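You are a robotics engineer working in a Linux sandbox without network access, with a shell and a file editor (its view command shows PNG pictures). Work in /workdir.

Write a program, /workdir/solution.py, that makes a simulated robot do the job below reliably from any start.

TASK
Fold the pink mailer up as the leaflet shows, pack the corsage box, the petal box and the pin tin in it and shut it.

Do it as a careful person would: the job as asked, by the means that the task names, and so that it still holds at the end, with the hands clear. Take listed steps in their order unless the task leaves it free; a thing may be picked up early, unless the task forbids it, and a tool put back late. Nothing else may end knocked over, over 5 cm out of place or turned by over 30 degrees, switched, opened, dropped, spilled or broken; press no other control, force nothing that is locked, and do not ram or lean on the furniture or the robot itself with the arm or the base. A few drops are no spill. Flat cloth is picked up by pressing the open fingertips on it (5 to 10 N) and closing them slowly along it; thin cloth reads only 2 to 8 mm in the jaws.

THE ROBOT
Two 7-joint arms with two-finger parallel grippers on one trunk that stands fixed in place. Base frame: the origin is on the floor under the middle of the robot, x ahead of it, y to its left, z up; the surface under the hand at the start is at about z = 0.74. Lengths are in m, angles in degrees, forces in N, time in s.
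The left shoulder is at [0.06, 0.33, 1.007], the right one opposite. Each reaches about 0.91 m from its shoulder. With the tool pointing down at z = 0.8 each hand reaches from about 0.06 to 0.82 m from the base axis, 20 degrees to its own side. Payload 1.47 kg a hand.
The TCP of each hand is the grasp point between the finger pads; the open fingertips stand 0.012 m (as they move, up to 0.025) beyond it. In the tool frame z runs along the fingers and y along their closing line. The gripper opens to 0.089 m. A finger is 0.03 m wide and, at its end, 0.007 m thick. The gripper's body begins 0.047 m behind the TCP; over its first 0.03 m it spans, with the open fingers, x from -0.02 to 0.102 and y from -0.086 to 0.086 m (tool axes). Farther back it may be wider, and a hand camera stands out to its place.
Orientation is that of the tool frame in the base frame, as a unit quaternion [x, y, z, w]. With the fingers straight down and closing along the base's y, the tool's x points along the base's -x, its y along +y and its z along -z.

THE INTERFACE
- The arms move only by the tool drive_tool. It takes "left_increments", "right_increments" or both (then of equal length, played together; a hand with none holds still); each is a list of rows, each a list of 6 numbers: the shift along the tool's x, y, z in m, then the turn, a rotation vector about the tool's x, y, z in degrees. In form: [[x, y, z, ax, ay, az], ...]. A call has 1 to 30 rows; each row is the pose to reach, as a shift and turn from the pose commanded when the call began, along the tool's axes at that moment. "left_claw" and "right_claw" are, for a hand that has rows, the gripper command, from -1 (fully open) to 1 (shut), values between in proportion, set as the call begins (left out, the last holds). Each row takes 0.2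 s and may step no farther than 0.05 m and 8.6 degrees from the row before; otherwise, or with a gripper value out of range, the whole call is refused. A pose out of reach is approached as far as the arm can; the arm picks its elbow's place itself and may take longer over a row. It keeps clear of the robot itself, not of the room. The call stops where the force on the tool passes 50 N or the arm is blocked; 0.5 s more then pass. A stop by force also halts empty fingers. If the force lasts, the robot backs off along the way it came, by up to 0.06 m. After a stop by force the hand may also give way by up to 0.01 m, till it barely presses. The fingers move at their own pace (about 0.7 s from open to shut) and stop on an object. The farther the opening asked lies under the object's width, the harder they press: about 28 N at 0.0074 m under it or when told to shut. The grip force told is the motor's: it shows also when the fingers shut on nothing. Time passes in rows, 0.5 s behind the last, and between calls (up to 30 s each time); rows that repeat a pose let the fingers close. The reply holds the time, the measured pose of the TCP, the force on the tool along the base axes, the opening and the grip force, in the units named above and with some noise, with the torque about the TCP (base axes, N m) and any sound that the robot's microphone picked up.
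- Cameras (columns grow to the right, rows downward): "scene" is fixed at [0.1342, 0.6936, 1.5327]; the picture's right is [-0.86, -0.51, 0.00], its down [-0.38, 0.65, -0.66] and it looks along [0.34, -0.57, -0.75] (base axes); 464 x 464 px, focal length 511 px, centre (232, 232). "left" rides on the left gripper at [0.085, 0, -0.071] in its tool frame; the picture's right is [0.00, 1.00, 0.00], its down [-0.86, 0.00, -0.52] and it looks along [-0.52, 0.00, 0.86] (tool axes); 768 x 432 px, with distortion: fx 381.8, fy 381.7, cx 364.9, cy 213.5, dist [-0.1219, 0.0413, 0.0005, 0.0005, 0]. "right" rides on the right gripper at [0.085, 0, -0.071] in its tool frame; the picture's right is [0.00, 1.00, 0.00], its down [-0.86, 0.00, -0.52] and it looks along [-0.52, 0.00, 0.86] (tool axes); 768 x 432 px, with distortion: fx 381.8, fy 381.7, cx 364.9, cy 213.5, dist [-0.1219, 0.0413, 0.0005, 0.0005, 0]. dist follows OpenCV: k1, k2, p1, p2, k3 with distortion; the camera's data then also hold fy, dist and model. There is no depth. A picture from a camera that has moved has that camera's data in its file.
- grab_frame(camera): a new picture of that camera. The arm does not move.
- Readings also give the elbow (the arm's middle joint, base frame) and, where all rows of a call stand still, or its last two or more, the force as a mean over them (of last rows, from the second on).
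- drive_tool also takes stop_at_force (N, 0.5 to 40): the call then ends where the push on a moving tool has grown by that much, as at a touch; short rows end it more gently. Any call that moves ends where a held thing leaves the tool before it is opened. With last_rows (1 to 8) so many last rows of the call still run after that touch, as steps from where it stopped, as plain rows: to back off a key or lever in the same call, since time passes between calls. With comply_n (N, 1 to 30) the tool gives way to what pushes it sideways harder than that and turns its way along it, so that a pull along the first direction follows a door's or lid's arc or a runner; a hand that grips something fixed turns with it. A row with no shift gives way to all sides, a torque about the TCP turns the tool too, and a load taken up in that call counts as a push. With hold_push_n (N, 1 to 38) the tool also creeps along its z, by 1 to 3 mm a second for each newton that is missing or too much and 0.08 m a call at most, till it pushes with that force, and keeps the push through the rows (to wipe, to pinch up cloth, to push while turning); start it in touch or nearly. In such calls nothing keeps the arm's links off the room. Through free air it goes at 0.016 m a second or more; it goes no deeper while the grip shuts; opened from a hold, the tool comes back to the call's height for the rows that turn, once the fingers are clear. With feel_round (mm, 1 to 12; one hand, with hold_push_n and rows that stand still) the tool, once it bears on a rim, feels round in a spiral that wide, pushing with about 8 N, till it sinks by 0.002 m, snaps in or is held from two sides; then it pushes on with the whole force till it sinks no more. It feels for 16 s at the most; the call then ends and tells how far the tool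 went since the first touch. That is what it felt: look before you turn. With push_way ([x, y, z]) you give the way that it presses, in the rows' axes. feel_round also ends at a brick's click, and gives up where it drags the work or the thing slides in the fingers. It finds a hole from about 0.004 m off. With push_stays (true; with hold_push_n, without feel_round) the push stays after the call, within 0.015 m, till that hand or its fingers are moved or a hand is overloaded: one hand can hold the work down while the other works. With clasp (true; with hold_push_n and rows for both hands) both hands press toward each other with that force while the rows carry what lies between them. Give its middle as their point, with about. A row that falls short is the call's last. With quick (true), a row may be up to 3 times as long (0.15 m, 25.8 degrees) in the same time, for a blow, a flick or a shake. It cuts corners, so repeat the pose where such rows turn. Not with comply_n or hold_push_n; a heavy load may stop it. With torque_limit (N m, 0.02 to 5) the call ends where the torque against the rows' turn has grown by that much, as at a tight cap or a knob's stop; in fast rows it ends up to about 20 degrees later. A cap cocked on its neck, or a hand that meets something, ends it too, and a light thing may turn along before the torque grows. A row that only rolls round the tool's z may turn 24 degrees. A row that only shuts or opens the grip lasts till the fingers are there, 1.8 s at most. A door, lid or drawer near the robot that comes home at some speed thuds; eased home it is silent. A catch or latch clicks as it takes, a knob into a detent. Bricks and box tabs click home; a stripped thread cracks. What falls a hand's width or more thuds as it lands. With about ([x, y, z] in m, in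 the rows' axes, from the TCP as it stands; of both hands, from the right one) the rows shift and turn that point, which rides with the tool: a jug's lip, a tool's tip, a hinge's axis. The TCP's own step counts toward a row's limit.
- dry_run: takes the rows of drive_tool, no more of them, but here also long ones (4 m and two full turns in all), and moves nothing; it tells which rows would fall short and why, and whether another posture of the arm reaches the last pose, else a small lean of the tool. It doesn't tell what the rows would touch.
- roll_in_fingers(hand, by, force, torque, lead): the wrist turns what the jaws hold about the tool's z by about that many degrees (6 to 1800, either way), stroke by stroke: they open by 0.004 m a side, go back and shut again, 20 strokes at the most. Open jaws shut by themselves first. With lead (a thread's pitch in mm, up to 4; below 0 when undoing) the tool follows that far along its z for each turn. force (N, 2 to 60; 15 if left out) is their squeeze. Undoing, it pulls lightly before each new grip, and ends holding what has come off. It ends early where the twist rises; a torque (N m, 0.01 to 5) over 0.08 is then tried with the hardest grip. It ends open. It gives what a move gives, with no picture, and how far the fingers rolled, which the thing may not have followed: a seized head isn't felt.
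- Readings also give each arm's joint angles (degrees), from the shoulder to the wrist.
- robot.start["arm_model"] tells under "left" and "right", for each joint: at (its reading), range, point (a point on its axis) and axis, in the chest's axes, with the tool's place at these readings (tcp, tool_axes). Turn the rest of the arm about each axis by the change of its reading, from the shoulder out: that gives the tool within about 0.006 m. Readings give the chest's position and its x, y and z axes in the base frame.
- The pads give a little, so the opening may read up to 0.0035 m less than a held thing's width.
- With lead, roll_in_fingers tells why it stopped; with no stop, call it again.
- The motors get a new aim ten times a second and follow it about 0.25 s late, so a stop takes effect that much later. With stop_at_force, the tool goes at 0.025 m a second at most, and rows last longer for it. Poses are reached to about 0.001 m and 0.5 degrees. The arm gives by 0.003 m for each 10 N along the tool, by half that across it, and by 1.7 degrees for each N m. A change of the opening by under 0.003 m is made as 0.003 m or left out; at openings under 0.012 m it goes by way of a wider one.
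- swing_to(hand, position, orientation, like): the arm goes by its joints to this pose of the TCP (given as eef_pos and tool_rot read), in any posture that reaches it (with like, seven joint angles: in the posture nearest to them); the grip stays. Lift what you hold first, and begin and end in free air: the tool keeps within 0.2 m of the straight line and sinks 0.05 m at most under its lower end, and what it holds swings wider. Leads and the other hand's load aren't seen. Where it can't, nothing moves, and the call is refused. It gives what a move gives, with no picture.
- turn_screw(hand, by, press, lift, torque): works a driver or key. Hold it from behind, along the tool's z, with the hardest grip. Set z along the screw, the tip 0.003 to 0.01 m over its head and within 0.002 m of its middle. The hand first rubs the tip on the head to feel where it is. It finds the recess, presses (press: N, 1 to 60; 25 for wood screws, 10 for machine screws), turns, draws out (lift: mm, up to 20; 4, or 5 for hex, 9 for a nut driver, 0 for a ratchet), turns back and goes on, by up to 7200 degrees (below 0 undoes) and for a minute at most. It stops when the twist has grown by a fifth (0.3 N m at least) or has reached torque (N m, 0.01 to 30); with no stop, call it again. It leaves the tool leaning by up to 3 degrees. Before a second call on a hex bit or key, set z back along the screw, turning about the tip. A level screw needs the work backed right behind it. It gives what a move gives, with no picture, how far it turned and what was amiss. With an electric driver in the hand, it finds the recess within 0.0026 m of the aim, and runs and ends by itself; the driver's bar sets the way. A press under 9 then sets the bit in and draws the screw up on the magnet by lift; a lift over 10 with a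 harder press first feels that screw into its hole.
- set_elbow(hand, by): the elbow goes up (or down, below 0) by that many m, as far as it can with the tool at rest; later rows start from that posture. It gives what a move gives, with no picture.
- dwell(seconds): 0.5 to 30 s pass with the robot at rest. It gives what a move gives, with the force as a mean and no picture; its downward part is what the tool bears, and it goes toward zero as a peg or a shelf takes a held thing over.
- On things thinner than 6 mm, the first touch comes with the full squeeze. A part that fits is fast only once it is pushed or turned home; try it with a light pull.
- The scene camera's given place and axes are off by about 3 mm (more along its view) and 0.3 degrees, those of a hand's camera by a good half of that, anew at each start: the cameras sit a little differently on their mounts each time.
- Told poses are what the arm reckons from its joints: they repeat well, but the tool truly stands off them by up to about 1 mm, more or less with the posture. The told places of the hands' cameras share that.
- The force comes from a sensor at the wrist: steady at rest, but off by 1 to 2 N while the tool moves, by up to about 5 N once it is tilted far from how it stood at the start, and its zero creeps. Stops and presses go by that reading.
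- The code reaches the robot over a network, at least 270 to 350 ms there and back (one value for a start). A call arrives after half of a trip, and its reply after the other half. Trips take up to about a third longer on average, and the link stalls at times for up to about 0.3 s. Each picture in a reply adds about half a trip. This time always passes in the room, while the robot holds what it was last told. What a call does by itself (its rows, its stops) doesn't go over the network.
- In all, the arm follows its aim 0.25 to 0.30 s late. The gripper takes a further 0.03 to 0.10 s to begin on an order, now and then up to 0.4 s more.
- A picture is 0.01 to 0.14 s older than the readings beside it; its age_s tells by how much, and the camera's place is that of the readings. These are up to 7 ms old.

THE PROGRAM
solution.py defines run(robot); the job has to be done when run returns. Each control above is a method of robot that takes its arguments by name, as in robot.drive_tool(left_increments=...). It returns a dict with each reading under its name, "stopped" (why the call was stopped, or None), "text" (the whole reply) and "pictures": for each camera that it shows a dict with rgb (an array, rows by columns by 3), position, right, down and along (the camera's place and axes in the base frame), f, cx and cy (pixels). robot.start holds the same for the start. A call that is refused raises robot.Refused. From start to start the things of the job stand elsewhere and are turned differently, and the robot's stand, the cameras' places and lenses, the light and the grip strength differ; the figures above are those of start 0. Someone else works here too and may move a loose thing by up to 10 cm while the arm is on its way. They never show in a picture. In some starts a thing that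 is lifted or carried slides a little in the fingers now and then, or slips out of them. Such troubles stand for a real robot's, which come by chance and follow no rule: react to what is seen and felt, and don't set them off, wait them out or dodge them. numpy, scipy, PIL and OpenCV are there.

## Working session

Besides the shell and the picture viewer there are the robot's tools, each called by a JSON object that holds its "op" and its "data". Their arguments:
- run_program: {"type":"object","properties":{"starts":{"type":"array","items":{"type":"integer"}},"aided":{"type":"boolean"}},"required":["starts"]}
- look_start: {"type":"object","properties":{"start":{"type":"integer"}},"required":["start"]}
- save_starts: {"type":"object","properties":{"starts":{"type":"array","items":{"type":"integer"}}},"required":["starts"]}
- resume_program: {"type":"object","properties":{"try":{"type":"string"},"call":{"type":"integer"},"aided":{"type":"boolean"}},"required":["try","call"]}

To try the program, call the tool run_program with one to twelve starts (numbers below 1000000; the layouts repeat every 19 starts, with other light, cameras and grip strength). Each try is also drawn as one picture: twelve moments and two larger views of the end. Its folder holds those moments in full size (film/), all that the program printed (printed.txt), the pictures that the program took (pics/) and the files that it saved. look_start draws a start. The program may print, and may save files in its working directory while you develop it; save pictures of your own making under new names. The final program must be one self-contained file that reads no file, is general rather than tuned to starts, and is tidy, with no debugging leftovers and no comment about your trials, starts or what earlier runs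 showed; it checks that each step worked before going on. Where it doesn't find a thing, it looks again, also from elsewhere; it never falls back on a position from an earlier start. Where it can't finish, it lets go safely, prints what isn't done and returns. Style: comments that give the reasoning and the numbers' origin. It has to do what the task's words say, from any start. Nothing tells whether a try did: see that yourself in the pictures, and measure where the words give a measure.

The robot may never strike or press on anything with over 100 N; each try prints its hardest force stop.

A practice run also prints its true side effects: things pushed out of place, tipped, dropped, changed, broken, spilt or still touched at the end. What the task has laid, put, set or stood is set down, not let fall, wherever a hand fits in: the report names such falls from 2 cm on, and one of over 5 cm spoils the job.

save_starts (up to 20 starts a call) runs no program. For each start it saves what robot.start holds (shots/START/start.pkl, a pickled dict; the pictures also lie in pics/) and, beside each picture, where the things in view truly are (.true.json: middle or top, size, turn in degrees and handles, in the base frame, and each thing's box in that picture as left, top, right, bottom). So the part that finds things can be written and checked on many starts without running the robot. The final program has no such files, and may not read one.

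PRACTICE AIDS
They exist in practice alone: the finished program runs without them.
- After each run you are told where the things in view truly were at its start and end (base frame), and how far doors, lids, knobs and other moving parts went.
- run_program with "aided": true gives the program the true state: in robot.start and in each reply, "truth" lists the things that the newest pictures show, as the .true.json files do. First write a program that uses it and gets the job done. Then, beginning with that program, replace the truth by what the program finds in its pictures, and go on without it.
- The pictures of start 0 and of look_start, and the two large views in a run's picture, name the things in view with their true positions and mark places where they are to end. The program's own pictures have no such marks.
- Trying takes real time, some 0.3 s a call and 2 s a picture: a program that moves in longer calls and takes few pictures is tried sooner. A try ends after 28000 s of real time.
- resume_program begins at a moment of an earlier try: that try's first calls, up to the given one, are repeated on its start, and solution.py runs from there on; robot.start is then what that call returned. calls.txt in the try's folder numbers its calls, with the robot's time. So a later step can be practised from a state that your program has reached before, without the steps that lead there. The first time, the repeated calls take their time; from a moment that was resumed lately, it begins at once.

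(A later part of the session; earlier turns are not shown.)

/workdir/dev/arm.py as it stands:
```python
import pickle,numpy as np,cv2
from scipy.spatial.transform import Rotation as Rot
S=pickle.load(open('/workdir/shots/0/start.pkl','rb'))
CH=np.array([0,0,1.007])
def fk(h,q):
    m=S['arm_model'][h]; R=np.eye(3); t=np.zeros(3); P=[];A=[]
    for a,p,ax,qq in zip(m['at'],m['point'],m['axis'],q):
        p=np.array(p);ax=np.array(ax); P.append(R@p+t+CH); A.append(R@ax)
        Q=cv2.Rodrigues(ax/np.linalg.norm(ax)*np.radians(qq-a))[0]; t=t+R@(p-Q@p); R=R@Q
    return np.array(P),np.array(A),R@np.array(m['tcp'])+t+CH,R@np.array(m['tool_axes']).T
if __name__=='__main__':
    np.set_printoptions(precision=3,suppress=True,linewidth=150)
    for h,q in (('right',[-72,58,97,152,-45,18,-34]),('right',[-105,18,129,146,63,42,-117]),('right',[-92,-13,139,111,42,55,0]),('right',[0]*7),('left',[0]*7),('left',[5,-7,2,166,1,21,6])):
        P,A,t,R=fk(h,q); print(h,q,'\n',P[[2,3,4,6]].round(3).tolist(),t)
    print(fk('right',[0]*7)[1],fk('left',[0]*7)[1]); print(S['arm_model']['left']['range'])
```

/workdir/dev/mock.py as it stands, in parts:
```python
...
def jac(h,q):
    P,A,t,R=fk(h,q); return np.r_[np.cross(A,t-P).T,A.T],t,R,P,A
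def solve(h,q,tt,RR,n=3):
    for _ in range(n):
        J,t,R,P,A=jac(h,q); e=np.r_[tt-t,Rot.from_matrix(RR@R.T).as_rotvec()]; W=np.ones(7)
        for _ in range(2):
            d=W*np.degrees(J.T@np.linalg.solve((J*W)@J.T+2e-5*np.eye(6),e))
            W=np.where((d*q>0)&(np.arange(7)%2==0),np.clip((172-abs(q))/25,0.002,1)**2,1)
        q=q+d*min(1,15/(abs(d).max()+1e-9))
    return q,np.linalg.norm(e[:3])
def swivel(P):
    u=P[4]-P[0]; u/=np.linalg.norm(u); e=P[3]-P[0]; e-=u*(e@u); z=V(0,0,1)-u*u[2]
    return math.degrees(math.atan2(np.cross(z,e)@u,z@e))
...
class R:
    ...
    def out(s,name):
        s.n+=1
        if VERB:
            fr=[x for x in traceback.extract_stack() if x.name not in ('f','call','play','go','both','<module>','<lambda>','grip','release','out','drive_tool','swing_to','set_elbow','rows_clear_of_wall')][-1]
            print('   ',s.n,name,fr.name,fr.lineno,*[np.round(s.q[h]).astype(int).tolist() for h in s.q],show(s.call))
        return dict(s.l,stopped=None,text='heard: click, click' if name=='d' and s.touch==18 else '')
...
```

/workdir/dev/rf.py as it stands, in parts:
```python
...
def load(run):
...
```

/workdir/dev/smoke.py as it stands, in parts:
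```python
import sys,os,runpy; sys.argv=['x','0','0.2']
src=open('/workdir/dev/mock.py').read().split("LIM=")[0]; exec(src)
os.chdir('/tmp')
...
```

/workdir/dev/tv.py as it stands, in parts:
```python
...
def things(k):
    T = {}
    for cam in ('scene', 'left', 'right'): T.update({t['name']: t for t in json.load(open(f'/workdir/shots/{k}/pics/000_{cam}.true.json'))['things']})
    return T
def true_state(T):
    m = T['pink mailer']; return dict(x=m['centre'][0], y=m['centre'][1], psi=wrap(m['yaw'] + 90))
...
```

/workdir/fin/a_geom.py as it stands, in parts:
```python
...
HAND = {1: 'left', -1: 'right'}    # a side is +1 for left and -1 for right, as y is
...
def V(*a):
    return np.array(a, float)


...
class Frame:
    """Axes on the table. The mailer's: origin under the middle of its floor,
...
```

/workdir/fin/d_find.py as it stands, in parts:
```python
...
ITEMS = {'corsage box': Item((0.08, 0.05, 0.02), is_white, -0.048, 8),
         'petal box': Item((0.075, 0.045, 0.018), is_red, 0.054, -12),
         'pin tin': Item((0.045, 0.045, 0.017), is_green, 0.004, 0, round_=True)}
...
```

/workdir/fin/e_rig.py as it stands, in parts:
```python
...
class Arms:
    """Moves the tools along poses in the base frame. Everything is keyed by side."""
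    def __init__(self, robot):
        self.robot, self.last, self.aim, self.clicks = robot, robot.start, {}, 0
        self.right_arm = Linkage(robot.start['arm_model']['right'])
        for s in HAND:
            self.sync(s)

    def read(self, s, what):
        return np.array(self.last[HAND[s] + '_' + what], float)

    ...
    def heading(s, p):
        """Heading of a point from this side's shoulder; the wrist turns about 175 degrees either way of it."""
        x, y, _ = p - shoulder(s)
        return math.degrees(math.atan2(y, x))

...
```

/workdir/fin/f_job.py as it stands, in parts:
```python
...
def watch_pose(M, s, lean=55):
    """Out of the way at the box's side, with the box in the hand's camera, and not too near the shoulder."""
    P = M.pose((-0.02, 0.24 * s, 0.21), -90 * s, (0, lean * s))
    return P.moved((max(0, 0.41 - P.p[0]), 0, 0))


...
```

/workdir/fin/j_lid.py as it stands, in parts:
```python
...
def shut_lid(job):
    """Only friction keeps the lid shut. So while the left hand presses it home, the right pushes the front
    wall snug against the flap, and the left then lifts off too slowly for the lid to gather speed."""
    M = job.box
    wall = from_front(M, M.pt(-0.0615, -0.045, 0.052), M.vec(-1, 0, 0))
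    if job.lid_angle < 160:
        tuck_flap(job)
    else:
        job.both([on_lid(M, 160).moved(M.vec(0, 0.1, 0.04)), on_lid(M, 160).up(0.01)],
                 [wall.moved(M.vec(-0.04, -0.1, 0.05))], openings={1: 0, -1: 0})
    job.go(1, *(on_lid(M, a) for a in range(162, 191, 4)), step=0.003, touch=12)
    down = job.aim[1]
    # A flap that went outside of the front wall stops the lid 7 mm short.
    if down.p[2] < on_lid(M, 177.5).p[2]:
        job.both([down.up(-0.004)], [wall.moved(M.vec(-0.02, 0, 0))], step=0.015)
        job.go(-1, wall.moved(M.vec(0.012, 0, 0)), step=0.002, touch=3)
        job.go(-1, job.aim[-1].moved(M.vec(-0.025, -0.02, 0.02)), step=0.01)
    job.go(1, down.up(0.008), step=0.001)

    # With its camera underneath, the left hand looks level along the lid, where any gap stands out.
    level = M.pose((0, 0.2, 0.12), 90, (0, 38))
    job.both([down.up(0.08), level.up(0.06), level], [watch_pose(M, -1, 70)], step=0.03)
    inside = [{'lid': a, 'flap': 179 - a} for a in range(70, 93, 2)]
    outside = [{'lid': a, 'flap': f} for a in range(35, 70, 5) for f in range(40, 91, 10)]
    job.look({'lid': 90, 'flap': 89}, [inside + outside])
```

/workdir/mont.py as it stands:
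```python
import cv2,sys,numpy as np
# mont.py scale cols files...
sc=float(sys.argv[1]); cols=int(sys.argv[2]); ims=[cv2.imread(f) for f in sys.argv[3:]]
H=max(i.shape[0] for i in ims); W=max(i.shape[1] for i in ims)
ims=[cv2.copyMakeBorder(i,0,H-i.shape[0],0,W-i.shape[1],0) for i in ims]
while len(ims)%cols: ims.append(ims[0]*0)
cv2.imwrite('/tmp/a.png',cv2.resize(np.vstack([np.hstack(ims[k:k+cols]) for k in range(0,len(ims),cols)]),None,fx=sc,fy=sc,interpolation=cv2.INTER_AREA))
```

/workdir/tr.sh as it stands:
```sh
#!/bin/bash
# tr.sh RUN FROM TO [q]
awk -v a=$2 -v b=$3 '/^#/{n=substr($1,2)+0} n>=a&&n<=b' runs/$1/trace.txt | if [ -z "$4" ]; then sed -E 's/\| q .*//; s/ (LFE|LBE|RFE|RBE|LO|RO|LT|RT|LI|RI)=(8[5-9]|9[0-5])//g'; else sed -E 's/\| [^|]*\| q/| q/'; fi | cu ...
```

View /tmp/a.png

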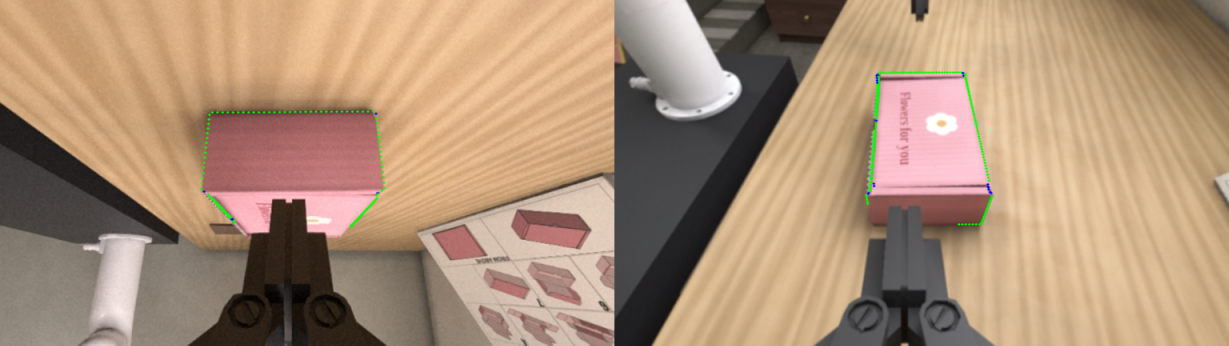

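```bash
cd /workdir && sed -i 's/\[watch_pose(M, -1, 70)\], step=0.03)/[watch_pose(M, -1, 70)], step=0.03, openings={1: 0.085})/' fin/j_lid.py; ./tr.sh 046_start8 28 39 q; head -30 runs/046_start8/printed.txt | cut -c1-170; python mont.py 0.7 3 runs/046_start8/film/0[3-8]*.png
```

```text
#28 t=51 calibrate:993 | l [67, 140, 169] F[0, 0, 0] w0.0 | r [67, -140, 170] F[0, 0, 0] w0.0 | q [19, -17, -38, 141, -13, 53, -175] [28, 37, 38, 83, -23, 68, -95] ey-203
#31 t=57 lift_front:1031 | l [9, 97, 181] F[0, 0, 0] w0.0 | r [-143, -67, 68] F[0, 0, 0] w30.0 | q [59, -46, -67, 137, -31, 83, -38] [61, 33, 28, 110, -80, 49, 48] ey-143
   >> right hand out of reach, approached as far as the arm can: row 15 (row 15: the arm would meet the robot's body; short by 0.006 m and 0.0 degrees)
#32 t=58 lift_front:1031 | l [6, 95, 183] F[-1, 0, 0] w0.0 | r [-142, -68, 68] F[0, 0, 0] w30.0 | q [58, -45, -66, 137, -30, 83, -35] [61, 33, 28, 110, -80, 49, 48] ey-143
   >> right hand out of reach, approached as far as the arm can: row 1 (row 1: the arm would meet the robot's body; short by 0.013 m and 0.0 degrees)
#33 t=60 clear:881 | l [6, 95, 183] F[-1, 0, 0] w12.0 | r [-142, -68, 68] F[0, 0, 0] w30.0 | q [58, -45, -66, 137, -30, 83, -35] [61, 33, 28, 110, -80, 49, 48] ey-143
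#34 t=61 clear:881 | l [6, 95, 183] F[-1, 0, 0] w12.0 | r [-142, -68, 68] F[0, 0, 0] w42.0 | q [58, -45, -66, 137, -30, 83, -35] [61, 33, 28, 110, -80, 49, 48] ey-143
#35 t=63 clear:886 | l [19, 103, 250] F[-1, 0, 0] w12.0 | r [-142, -68, 68] F[0, 0, 0] w42.0 | q [59, -44, -61, 126, -25, 93, -36] [61, 33, 28, 110, -80, 49, 48] ey-143
#36 t=64 clear:886 | l [19, 103, 250] F[-1, 0, 0] w12.0 | r [-146, -70, 73] F[0, 0, 0] w42.0 | q [59, -44, -61, 126, -25, 93, -36] [61, 32, 28, 110, -79, 49, 48] ey-147
   >> right hand out of reach, approached as far as the arm can: row 1 (row 1: the arm would meet the other arm; short by 0.005 m and 0.0 degrees)
#37 t=65 clear:886 | l [19, 103, 250] F[-1, 0, 0] w12.0 | r [-146, -70, 73] F[0, 0, 0] w42.0 | q [59, -44, -61, 126, -25, 93, -36] [61, 32, 28, 110, -79, 49, 48] ey-147
   >> right hand out of reach, approached as far as the arm can: row 1 (row 1: the arm would meet the other arm; short by 0.009 m and 0.0 degrees)
#38 t=66 clear:886 | l [19, 103, 250] F[-1, 0, 0] w12.0 | r [-146, -70, 73] F[0, 0, 0] w42.0 | q [59, -44, -61, 126, -25, 93, -36] [61, 32, 28, 110, -79, 49, 48] ey-147
   >> right hand out of reach, approached as far as the arm can: row 1 (row 1: the arm would meet the other arm; short by 0.009 m and 0.0 degrees)
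#39 t=67 clear:886 | l [19, 103, 250] F[-1, 0, 0] w12.0 | r [-146, -70, 73] F[1, 0, 0] w42.0 | q [59, -44, -61, 126, -25, 93, -36] [61, 32, 28, 110, -79, 49, 48] ey-147
   >> right hand out of reach, approached as far as the arm can: row 1 (row 1: the arm would meet the other arm; short by 0.009 m and 0.0 degrees)
== survey #0 t=0
fit #8 q=0.75 n=280 err -3.9 -1.3 -0.0
== calibrate #8 t=14
fit #11 q=0.77 n=283 err -3.8 -1.1 -0.0
fit #17 q=0.79 n=294 err -3.6 -1.1 -0.1
fit #22 q=0.78 n=292 err -3.0 -0.4 -0.0
  mounts [-1.2 -1.8 -0.9  0.   0.2 -0.5] [ 0.6 -0.1  1.1  0.1  0.2 -0.2] edge [0.2115 0.3173] 0.2 err [0.0001, -0.0009, 0.4067]
== lift_front #30 t=51
  #31 lift_front: right hand out of reach, approached as far as the arm can: row 15 (row 15: the arm would meet the robot's body
  #32 lift_front: right hand out of reach, approached as far as the arm can: row 1 (row 1: the arm would meet the robot's body; 
lifting the front wall: out of reach, approached as far as the arm can: row 1 (row 1: the arm would meet the robot's body; short by 0.013 m and 0.0 degrees); looking agai
  #36 clear: right hand out of reach, approached as far as the arm can: row 1 (row 1: the arm would meet the other arm; sho
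  #37 clear: right hand out of reach, approached as far as the arm can: row 1 (row 1: the arm would meet the other arm; sho
  #38 clear: right hand out of reach, approached as far as the arm can: row 1 (row 1: the arm would meet the other arm; sho
  #39 clear: right hand out of reach, approached as far as the arm can: row 1 (row 1: the arm would meet the other arm; sho
  #40 clear: right hand out of reach, approached as far as the arm can: row 1 (row 1: the arm would meet the other arm; sho
  #45 relocate: right hand out of reach, approached as far as the arm can: row 1
fit #48 q=0.94 n=650 err 0.4 -1.4 0.5
== lift_front #48 t=77
  #49 lift_front: the right forearm leant on something, up to 14 N
  #49 lift_front: stopped in row 1 (right hand): the arm was blocked (forearm on something outside); the commanded pose is now t
lifting the front wall: stopped in row 1 (right hand): the arm was blocked (forearm on something outside); the commanded pose is now the measured one; looking again
  #50 clear: the right forearm leant on something, up to 10 N
  #51 clear: the right forearm leant on something, up to 8 N
  #52 clear: right hand out of reach, approached as far as the arm can: row 1
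  #52 clear: the right forearm leant on something, up to 7 N
fit #61 q=0.93 n=643 err 0.4 -1.5 0.6
== lift_front #61 t=92
  #62 lift_front: the right forearm leant on something, up to 14 N
  #62 lift_front: stopped in row 1 (right hand): the arm was blocked (forearm on something outside); the commanded pose is now t
```

View /tmp/a.png

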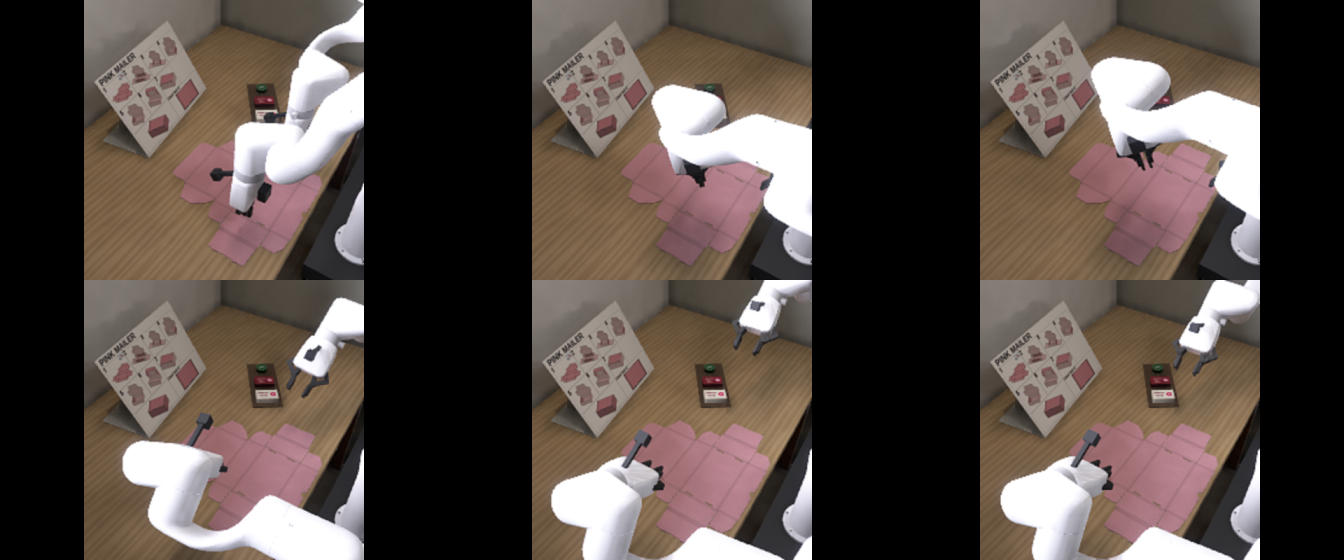

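```bash
cd /workdir && cat dev/mock.py; cat dev/edges.json; grep -o "ey-[0-9]*" runs/046_start0/trace.txt | sort -t- -k2 -n | tail -5 | tr '\n' ' '; grep -c SET_ELBOW runs/046_start0/trace.txt
```

```text
"""Kinematic stand-in with least-norm joints: mock.py START EDGE [-v]"""
import glob,pickle,numpy as np,sys,json,traceback
sys.path.insert(0,'/workdir/dev')
from arm import fk
exec(''.join(open(f).read() for f in sorted(glob.glob('/workdir/fin/*.py'))))
K=int(sys.argv[1]); EDGE=json.load(open('/workdir/dev/edges.json'))[K] or 0.21; VERB='-v' in sys.argv
def jac(h,q):
    P,A,t,R=fk(h,q); return np.r_[np.cross(A,t-P).T,A.T],t,R,P,A
def solve(h,q,tt,RR,n=3):
    for _ in range(n):
        J,t,R,P,A=jac(h,q); e=np.r_[tt-t,Rot.from_matrix(RR@R.T).as_rotvec()]; W=np.ones(7)
        for _ in range(2):
            d=W*np.degrees(J.T@np.linalg.solve((J*W)@J.T+2e-5*np.eye(6),e))
            W=np.where((d*q>0)&(np.arange(7)%2==0),np.clip((172-abs(q))/25,0.002,1)**2,1)
        q=q+d*min(1,15/(abs(d).max()+1e-9))
    return q,np.linalg.norm(e[:3])
def swivel(P):
    u=P[4]-P[0]; u/=np.linalg.norm(u); e=P[3]-P[0]; e-=u*(e@u); z=V(0,0,1)-u*u[2]
    return math.degrees(math.atan2(np.cross(z,e)@u,z@e))
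def chain(h,q):
    P,A,t,R=fk(h,q); pts=[P[0],P[3],P[4],P[6],t-0.06*R[:,2]]
    return np.concatenate([np.linspace(a,b,8) for a,b in zip(pts,pts[1:])])
class R:
    class Refused(Exception): pass
    def __init__(s,k):
        s.start=pickle.load(open(f'/workdir/shots/{k}/start.pkl','rb')); s.l=dict(s.start); s.n=s.rows=s.pics=s.extra=0
        s.q={h:V(*s.l[h+'_joint angles']) for h in ('left','right')}; s.reset()
    def reset(s): s.st={}
    def note(s,k,v,f=min): s.st[k]=f(s.st.get(k,v),v); s.call[k]=f(s.call.get(k,v),v)
    def watch(s,h,err=0):
        q=s.q[h]; P,A,t,Rm=fk(h,q); c=h[0]
        s.note(c+'.sw',abs(swivel(P)),max); s.note(c+'.j4',q[3],max); s.note(c+'.j4min',q[3]); s.note(c+'.odd',abs(q[[0,2,4]]).max(),max);s.note(c+'.j7',abs(q[6]),max); s.note(c+'.j6',q[5])
        s.note(c+'.ey',1000*abs(P[2:5,1]).max(),max); s.note(c+'.ez',1000*P[3:5,2].min()); s.note(c+'.err',1000*err,max)
        s.l[h+'_joint angles']=q.tolist(); s.l[h+'_elbow']=P[3].tolist()
    def out(s,name):
        s.n+=1
        if VERB:
            fr=[x for x in traceback.extract_stack() if x.name not in ('f','call','play','go','both','<module>','<lambda>','grip','release','out','drive_tool','swing_to','set_elbow','rows_clear_of_wall')][-1]
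            print('   ',s.n,name,fr.name,fr.lineno,*[np.round(s.q[h]).astype(int).tolist() for h in s.q],show(s.call))
        return dict(s.l,stopped=None,text='heard: click, click' if name=='d' and s.touch==18 else '')
    def drive_tool(s,stop_at_force=None,**kw):
        s.call={}; s.touch=stop_at_force; hs=[h for h in s.q if h+'_increments' in kw]; n=len(kw[hs[0]+'_increments']); assert 1<=n<=30
        st={h:(V(*s.l[h+'_eef_pos']),Rot.from_quat(s.l[h+'_tool_rot'])) for h in hs}; prev={h:np.zeros(6) for h in hs}
        for i in range(n):
            for h in hs:
                r=V(*kw[h+'_increments'][i]); p,Q=st[h]
                assert np.linalg.norm(r[:3]-prev[h][:3])<=0.05 and np.degrees((Rot.from_rotvec(prev[h][3:],degrees=True).inv()*Rot.from_rotvec(r[3:],degrees=True)).magnitude())<=8.6,(h,r,prev)
                prev[h]=r; s.l[h+'_eef_pos']=p+Q.apply(r[:3]); T=Q*Rot.from_rotvec(r[3:],degrees=True); s.l[h+'_tool_rot']=T.as_quat()
                q0=s.q[h]; s.q[h],e=solve(h,q0,s.l[h+'_eef_pos'],T.as_matrix(),4); s.watch(h,e); s.note(h[0]+'.dq',abs(s.q[h]-q0).max(),max)
            a,b=(chain(h,s.q[h]) for h in s.q); s.note('gap',1000*np.linalg.norm(a[:,None]-b,axis=2).min())
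        for h in hs:
            if h+'_claw' in kw:
                w=(1-kw[h+'_claw'])/2*0.0889; names=[f.name for f in traceback.extract_stack()]
                s.l[h+'_opening']=max(w,0.002) if 'pack' not in names and 'fold_wing' not in names or 'pinch' in names else w+0.008 if 'pack' in names else max(w,0.006)
        s.rows+=n; return s.out('d')
    def swing_to(s,hand,position,orientation,like):
        s.call={}; s.extra+=1; s.l[hand+'_eef_pos']=position; s.l[hand+'_tool_rot']=orientation
        s.q[hand],e=solve(hand,V(*like),V(*position),Rot.from_quat(orientation).as_matrix(),60); s.watch(hand,e); return s.out('SWING')
    def set_elbow(s,hand,by):
        s.call={}; s.extra+=1; q=s.q[hand]; z0=fk(hand,q)[0][3,2]
        for _ in range(200):
            J,t,Rm,P,A=jac(hand,q); n=np.linalg.svd(J)[2][-1]; g=np.r_[np.cross(A[:3],P[3]-P[:3])[:,2],np.zeros(4)]@n
            q2=solve(hand,q+1.5*n*np.sign(g*by),V(*s.l[hand+'_eef_pos']),Rot.from_quat(s.l[hand+'_tool_rot']).as_matrix())[0]; z=fk(hand,q2)[0][3,2]
            if (z-P[3,2])*by<=0 or abs(z-z0)>abs(by) or abs(q2[[0,2,4,6]]).max()>172: break
            q=q2
        s.q[hand]=q; s.watch(hand); return s.out('ELBOW')
    def dwell(s,**kw): s.call={}; return s.out('w')
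    def grab_frame(s,camera): s.pics+=1; return dict(s.l)
LIM={'sw':45,'j4':160,'j4min':-45,'odd':168,'j7':165,'j6':-1,'ey':430,'ez':-900,'err':1,'dq':20,'gap':-130}
def show(st): return ' '.join('%s=%.0f'%(k,v) for k,v in st.items() if (v>LIM[k.split('.')[-1]] if LIM[k.split('.')[-1]]>0 else v<-LIM[k.split('.')[-1]]) and not k=='l.ey')
TR={t['name']:t for f in glob.glob(f'/workdir/shots/{K}/pics/*.true.json') for t in (lambda d:d if isinstance(d,list) else d.get('things',d))(json.load(open(f)))}
def st(n): t=TR[n]; c=t.get('centre',t.get('middle')); return dict(x=c[0],y=c[1],psi=wrap(t['yaw']+90),match=1,whole=True,near=True)
Job.view=lambda s,c,r=None: (r or s.robot.grab_frame(camera=c))
def fit(self,views,expect=None,sweeps=None): self.state.update(expect or {}); return True
Job.fit=fit
def table_edge(v,y): return Frame(EDGE,y,0)
def fit_edges(v,s,sp,m=()): return (s,{},1,100)
def search_mailer(v,s): return s or {k:st('pink mailer')[k] for k in ('x','y','psi')}
def note_things(job,v):
    if CUR[0]: p=job.box.pt(0,ITEMS[CUR[0]].y,0); job.things[CUR[0]]=dict(x=p[0],y=p[1],psi=job.box.psi); DONE[CUR[0]]=job.things[CUR[0]]; job.things.update(DONE)
    else: job.things.update({n:st(n) for n in ITEMS})
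CUR=[0]; DONE={}
def find_item(v,i): return st(CUR[0])
def pack(job,n,_p=pack): CUR[0]=n; _p(job,n)
def tr(fn):
    def f(job,*a):
        n,rows=r.n,r.rows; r.reset(); fn(job,*a); print('%-14s %3d %3d'%(fn.__name__[:11]+str(a[0])[:2] if a else fn.__name__,r.n-n,r.rows-rows),show(r.st))
    return f
for n in 'survey calibrate lift_front crease_front fold_back fold_ears raise_side square_back roll_side pack fold_lid_parts shut_lid'.split(): globals()[n]=tr(globals()[n])
if '-auto' in sys.argv:
    _play=Arms.play
    def play(self,paths,*a,**k):
        for s in paths:
            if abs(swivel(fk(HAND[s],r.q[HAND[s]])[0]))>12: self.call('set_elbow',hand=HAND[s],by=0.3)
        return _play(self,paths,*a,**k)
    Arms.play=play
r=R(K); run(r); print(r.n,'calls',r.rows,'rows',r.pics,'pics',r.extra,'extra')
[0.21, 0.2, 0.204, 0.262, 0.353, 0.258, 0.264, 0.202, 0.214, 0.306, 0.251, 0.26, 0.214, 0.211, 0.307, 0.252, 0.202, 0.256, 0.213]ey-381 ey-385 ey-395 ey-395 ey-419 3
```

```bash
cd /workdir && cat > /tmp/t.py <<'EOF'
exec(open('/workdir/dev/tv.py').read())
E=json.load(open('/workdir/dev/edges.json'))
for k in range(19):
    T=things(k); b=T.get('order board'); it=[T[n]['centre'] for n in ITEMS if n in T]
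    s=true_state(T)
    print(k, 'edge',E[k],'blank %.2f %.2f %.0f'%(s['x'],s['y'],s['psi']), 'board', b and np.round(b['centre'][:2],2), b and round(b['yaw']), b and b.get('size'), 'y0 %.3f'%max(0.2,max(c[1] for c in it)+0.315), [n for n in T if not n.startswith('pink') and n not in ITEMS and n!='order board'])
EOF
python /tmp/t.py; python dev/mock.py 8
```

```text
0 edge 0.21 blank 0.42 0.20 11 board [ 0.43 -0.18] -90 [0.11, 0.26, 0.006] y0 0.200 []
1 edge 0.2 blank 0.34 0.18 -33 board [ 0.53 -0.21] 93 [0.11, 0.26, 0.006] y0 0.200 []
2 edge 0.204 blank 0.37 0.11 -20 board None None None y0 0.200 []
3 edge 0.262 blank 0.48 0.04 -47 board [ 0.41 -0.27] 68 [0.11, 0.26, 0.006] y0 0.200 []
4 edge 0.353 blank 0.58 0.28 50 board [ 0.57 -0.2 ] -147 [0.11, 0.26, 0.006] y0 0.200 []
5 edge 0.258 blank 0.47 0.15 28 board [ 0.57 -0.24] -25 [0.11, 0.26, 0.006] y0 0.200 []
6 edge 0.264 blank 0.49 0.28 21 board [ 0.51 -0.12] -133 [0.11, 0.26, 0.006] y0 0.254 []
7 edge 0.202 blank 0.37 0.18 0 board [ 0.35 -0.16] 84 [0.11, 0.26, 0.006] y0 0.200 []
8 edge 0.214 blank 0.44 0.26 -13 board [ 0.56 -0.07] 34 [0.11, 0.26, 0.006] y0 0.319 []
9 edge 0.306 blank 0.53 0.24 33 board [ 0.5 -0.2] -139 [0.11, 0.26, 0.006] y0 0.200 []
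10 edge 0.251 blank 0.43 0.19 32 board [ 0.5  -0.15] 106 [0.11, 0.26, 0.006] y0 0.200 []
11 edge 0.26 blank 0.45 0.10 31 board [ 0.42 -0.3 ] 88 [0.11, 0.26, 0.006] y0 0.200 []
12 edge 0.214 blank 0.39 0.13 29 board [ 0.38 -0.31] -170 [0.11, 0.26, 0.006] y0 0.200 []
13 edge 0.211 blank 0.40 0.24 56 board [ 0.45 -0.15] -137 [0.11, 0.26, 0.006] y0 0.224 []
14 edge 0.307 blank 0.52 0.23 12 board [ 0.47 -0.16] -46 [0.11, 0.26, 0.006] y0 0.216 []
15 edge 0.252 blank 0.44 0.24 -7 board [ 0.49 -0.16] 35 [0.11, 0.26, 0.006] y0 0.228 []
16 edge 0.202 blank 0.45 0.14 -22 board None None None y0 0.200 []
17 edge 0.256 blank 0.39 -0.01 -34 board [ 0.46 -0.36] 121 [0.11, 0.26, 0.006] y0 0.200 []
18 edge 0.213 blank 0.41 0.14 20 board None None None y0 0.200 []
survey           3  10 
calibrate        7  77 l.j4=171 l.j7=170
lift_front      13 111 l.j4=160 r.sw=48
crease_fron0.    6  72 gap=115
fold_back0.     26 130 l.j7=169 l.ez=891
fold_ears1      16 106 l.sw=180 l.j4min=-120 l.j7=169 l.ez=711 l.err=28 l.dq=28
fold_ears-1     18 117 r.j7=167 r.j6=0 l.sw=164 l.j4min=-96 l.ez=740
raise_side-1     7  62 l.sw=165 l.j4min=-96 l.ez=740 r.j6=-45 r.err=5 r.dq=34
raise_side1     13  83 l.sw=164 l.j4min=-104 l.ez=741
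roll_side1      14 122 l.sw=176 l.j4min=-118 l.ez=711
roll_side-1     20 143 r.sw=171 r.j4min=-77 r.odd=190 r.j7=198 r.j6=-100 r.ez=878 r.err=234 r.dq=45 l.sw=161 l.j4min=-96 l.ez=746
packco          18  80 l.sw=149 l.j4min=-91 l.ez=825 r.sw=180 r.j4min=-73 r.odd=260 r.j7=263 r.j6=-122 r.ez=880 r.err=304 r.dq=45
packpe          16  85 l.sw=143 l.j4min=-51 l.ez=900 r.sw=179 r.j4min=-61 r.odd=364 r.j7=295 r.j6=-108 r.err=343 r.dq=60
packpi          25  97 l.sw=143 l.j4min=-51 l.ez=900 gap=95 r.sw=180 r.j4min=-13 r.odd=369 r.j7=293 r.j6=-159 r.ez=878 r.err=584 r.dq=36
fold_lid_parts  37 193 r.sw=178 r.odd=398 r.j7=252 r.j6=-159 r.ez=857 r.err=440 l.sw=170 l.j4min=-96 l.ez=802 l.err=13 l.dq=30
shut_lid        15 187 r.sw=180 r.odd=398 r.j7=211 r.j6=-126 r.ez=787 r.err=164
The mailer is folded, packed and shut.
266 calls 1713 rows 63 pics 16 extra
```

```bash
cd /workdir && cat > dev/null.py <<'EOF'
import sys
src=open('/workdir/dev/mock.py').read().split("class R:")[0].replace("K=int(sys.argv[1]);","K=0;")
exec(src)
def manifold(s,P,seed):
    h=HAND[s]; q0,e=solve(h,V(*seed),P.tcp,P.R,80); out=[]
    for sign in (-1,1):
        q=q0.copy(); n0=None
        for i in range(70):
            n=np.linalg.svd(jac(h,q)[0])[2][-1]
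            n*= sign*np.sign(n[0]+n[2]) if n0 is None else np.sign(n@n0); n0=n
            q=solve(h,q+4*n,P.tcp,P.R,5)[0]; Pn=fk(h,q)[0]; out.append((swivel(Pn),Pn[3],q.copy()))
    for want in range(-45,46,15):
        sw,el,q=min(out,key=lambda o:abs(o[0]-want)); print('  sw %4.0f'%sw,np.round(el,2),np.round(q).astype(int))
if __name__=='__main__':
  print(pickle.load(open('/workdir/shots/0/start.pkl','rb'))['arm_model']['right']['range'])
  for M in (Frame(0.48,0.2,0),Frame(0.48,0.32,12),Frame(0.34,0.2,0)):
    for s in (-1,1):
        P=watch_pose(M,s); hd=Arms.heading(s,P.tcp); print(M.o[:2],s,'heading',round(hd))
        manifold(s,P,[-s*hd/2,0,-s*hd/2,120,0,70,s*(P.az-hd)])
EOF
python dev/null.py; grep -E "park" runs/046_start0/trace.txt | sed -E 's/ \|.*\| q/ q/' | awk 'NR%2==0' | head -14
```

```text
[[-175.0, 175.0], [-116.0, 118.0], [-175.0, 175.0], [-3.0, 181.0], [-175.0, 175.0], [-95.0, 178.0], [-175.0, 175.0]]
[0.48 0.2 ] -1 heading 36
  sw  -44 [ 0.07 -0.14  1.23] [ -78  -41   82  133   95   92 -125]
  sw  -29 [ 0.08 -0.19  1.27] [ -76  -28   85  133   89   80 -125]
  sw  -15 [ 0.09 -0.25  1.29] [ -72  -14   86  133   81   68 -124]
  sw   -0 [ 0.11 -0.31  1.3 ] [  18   -1    0  134   72   55 -122]
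  sw   14 [ 0.13 -0.37  1.29] [ 106  -13  -84  135   62   43 -117]
  sw   30 [ 0.15 -0.44  1.27] [ 109  -29  -84  137   45   32 -106]
  sw   45 [ 0.18 -0.5   1.22] [111 -43 -85 139  20  24 -88]
[0.48 0.2 ] 1 heading 15
  sw  -45 [0.06 0.55 1.21] [-103   44   79  114    8   79 -112]
  sw  -30 [0.09 0.5  1.25] [ -97   31   68  113   19   82 -122]
  sw  -14 [0.12 0.45 1.27] [ -79   20   45  112   31   88 -132]
  sw    0 [0.16 0.41 1.28] [ -37   15   -1  111   40   95 -141]
  sw   15 [0.2  0.36 1.27] [   1   20  -45  110   49  103 -147]
  sw   29 [0.23 0.33 1.25] [  17   30  -66  108   56  112 -153]
  sw   45 [0.27 0.3  1.21] [  23   43  -79  107   64  122 -159]
[0.48 0.32] -1 heading 42
  sw  -45 [ 0.14 -0.12  1.2 ] [  82   45  -73  105   98   92 -119]
  sw  -30 [ 0.15 -0.16  1.23] [  74   34  -60  105   89   81 -120]
  sw  -16 [ 0.17 -0.21  1.25] [  59   25  -38  105   79   70 -119]
  sw   -0 [ 0.2  -0.26  1.26] [  27   21    0  106   67   59 -116]
  sw   15 [ 0.22 -0.31  1.26] [  -4   25   37  107   54   49 -110]
  sw   29 [ 0.25 -0.36  1.24] [ -21   34   59  109   38   40 -101]
  sw   45 [ 0.28 -0.4   1.2 ] [-31  47  73 111  15  34 -86]
[0.48 0.32] 1 heading 32
  sw  -45 [0.01 0.55 1.21] [-116   45   77  110    6   83 -114]
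  sw  -30 [0.05 0.51 1.24] [-109   32   65  110   18   86 -124]
  sw  -14 [0.09 0.47 1.27] [ -90   21   41  109   28   91 -134]
  sw   -0 [0.14 0.44 1.27] [ -55   17    1  108   38   97 -142]
  sw   14 [0.19 0.41 1.26] [ -19   22  -40  106   46  105 -149]
  sw   31 [0.24 0.38 1.24] [  -2   33  -65  105   55  115 -156]
  sw   44 [0.27 0.37 1.21] [   4   43  -76  104   61  123 -161]
[0.34 0.2 ] -1 heading 40
  sw  -46 [ 0.02 -0.13  1.23] [ -65  -45   72  142   96   93 -124]
  sw  -30 [ 0.03 -0.2   1.27] [ -56  -30   68  142   89   79 -125]
  sw  -16 [ 0.04 -0.26  1.3 ] [ -40  -17   57  142   83   66 -124]
  sw   -0 [ 0.06 -0.33  1.3 ] [  20   -9    1  143   75   53 -122]
  sw   15 [ 0.09 -0.39  1.3 ] [  79  -17  -54  144   64   40 -116]
  sw   30 [ 0.12 -0.46  1.27] [  96  -31  -69  146   47   28 -106]
  sw   45 [ 0.15 -0.51  1.22] [102 -45 -76 149  19  20 -85]
[0.34 0.2 ] 1 heading 17
  sw  -46 [0.01 0.54 1.22] [-117   44   86  122    6   80 -113]
  sw  -30 [0.05 0.49 1.26] [-113   29   79  122   18   83 -125]
  sw  -15 [0.08 0.44 1.28] [-102   16   64  121   28   88 -135]
  sw   -0 [0.13 0.39 1.29] [ -43    8    1  119   37   95 -144]
  sw   15 [0.18 0.35 1.28] [  15   17  -62  118   46  104 -152]
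  sw   31 [0.22 0.31 1.26] [  26   30  -78  117   53  113 -159]
  sw   45 [0.26 0.28 1.22] [  28   42  -87  115   58  123 -165]
#112 t=223 park:840 q [-100, 33, 72, 114, 18, 81, -121] [-99, -34, 145, 114, 88, 38, -110] ey-137
#143 t=293 park:840 q [-120, -16, 114, 144, 66, 57, -146] [-76, -13, 90, 132, 80, 67, -124] ey-253
#167 t=343 park:840 q [-99, 29, 68, 116, 22, 81, -123] [-83, -49, 121, 112, 97, 57, -110] ey-89
#207 t=434 park:840 q [-66, 11, 63, 148, 46, 36, -130] [-101, -13, 114, 125, 76, 68, -124] ey-255
#230 t=479 park:840 q [-79, 10, 40, 119, 35, 91, -138] [-93, -44, 132, 76, 33, 74, -142] ey-102
#263 t=553 park:840 q [-79, 10, 40, 120, 35, 91, -139] [-21, -8, 39, 139, 76, 59, -123] ey-299
#297 t=622 park:840 q [-91, 12, 52, 121, 32, 89, -137] [-33, -9, 50, 139, 78, 61, -124] ey-289
#326 t=683 park:840 q [-104, 16, 65, 122, 30, 87, -135] [-13, 52, 52, 105, 70, 36, -124] ey-345
```

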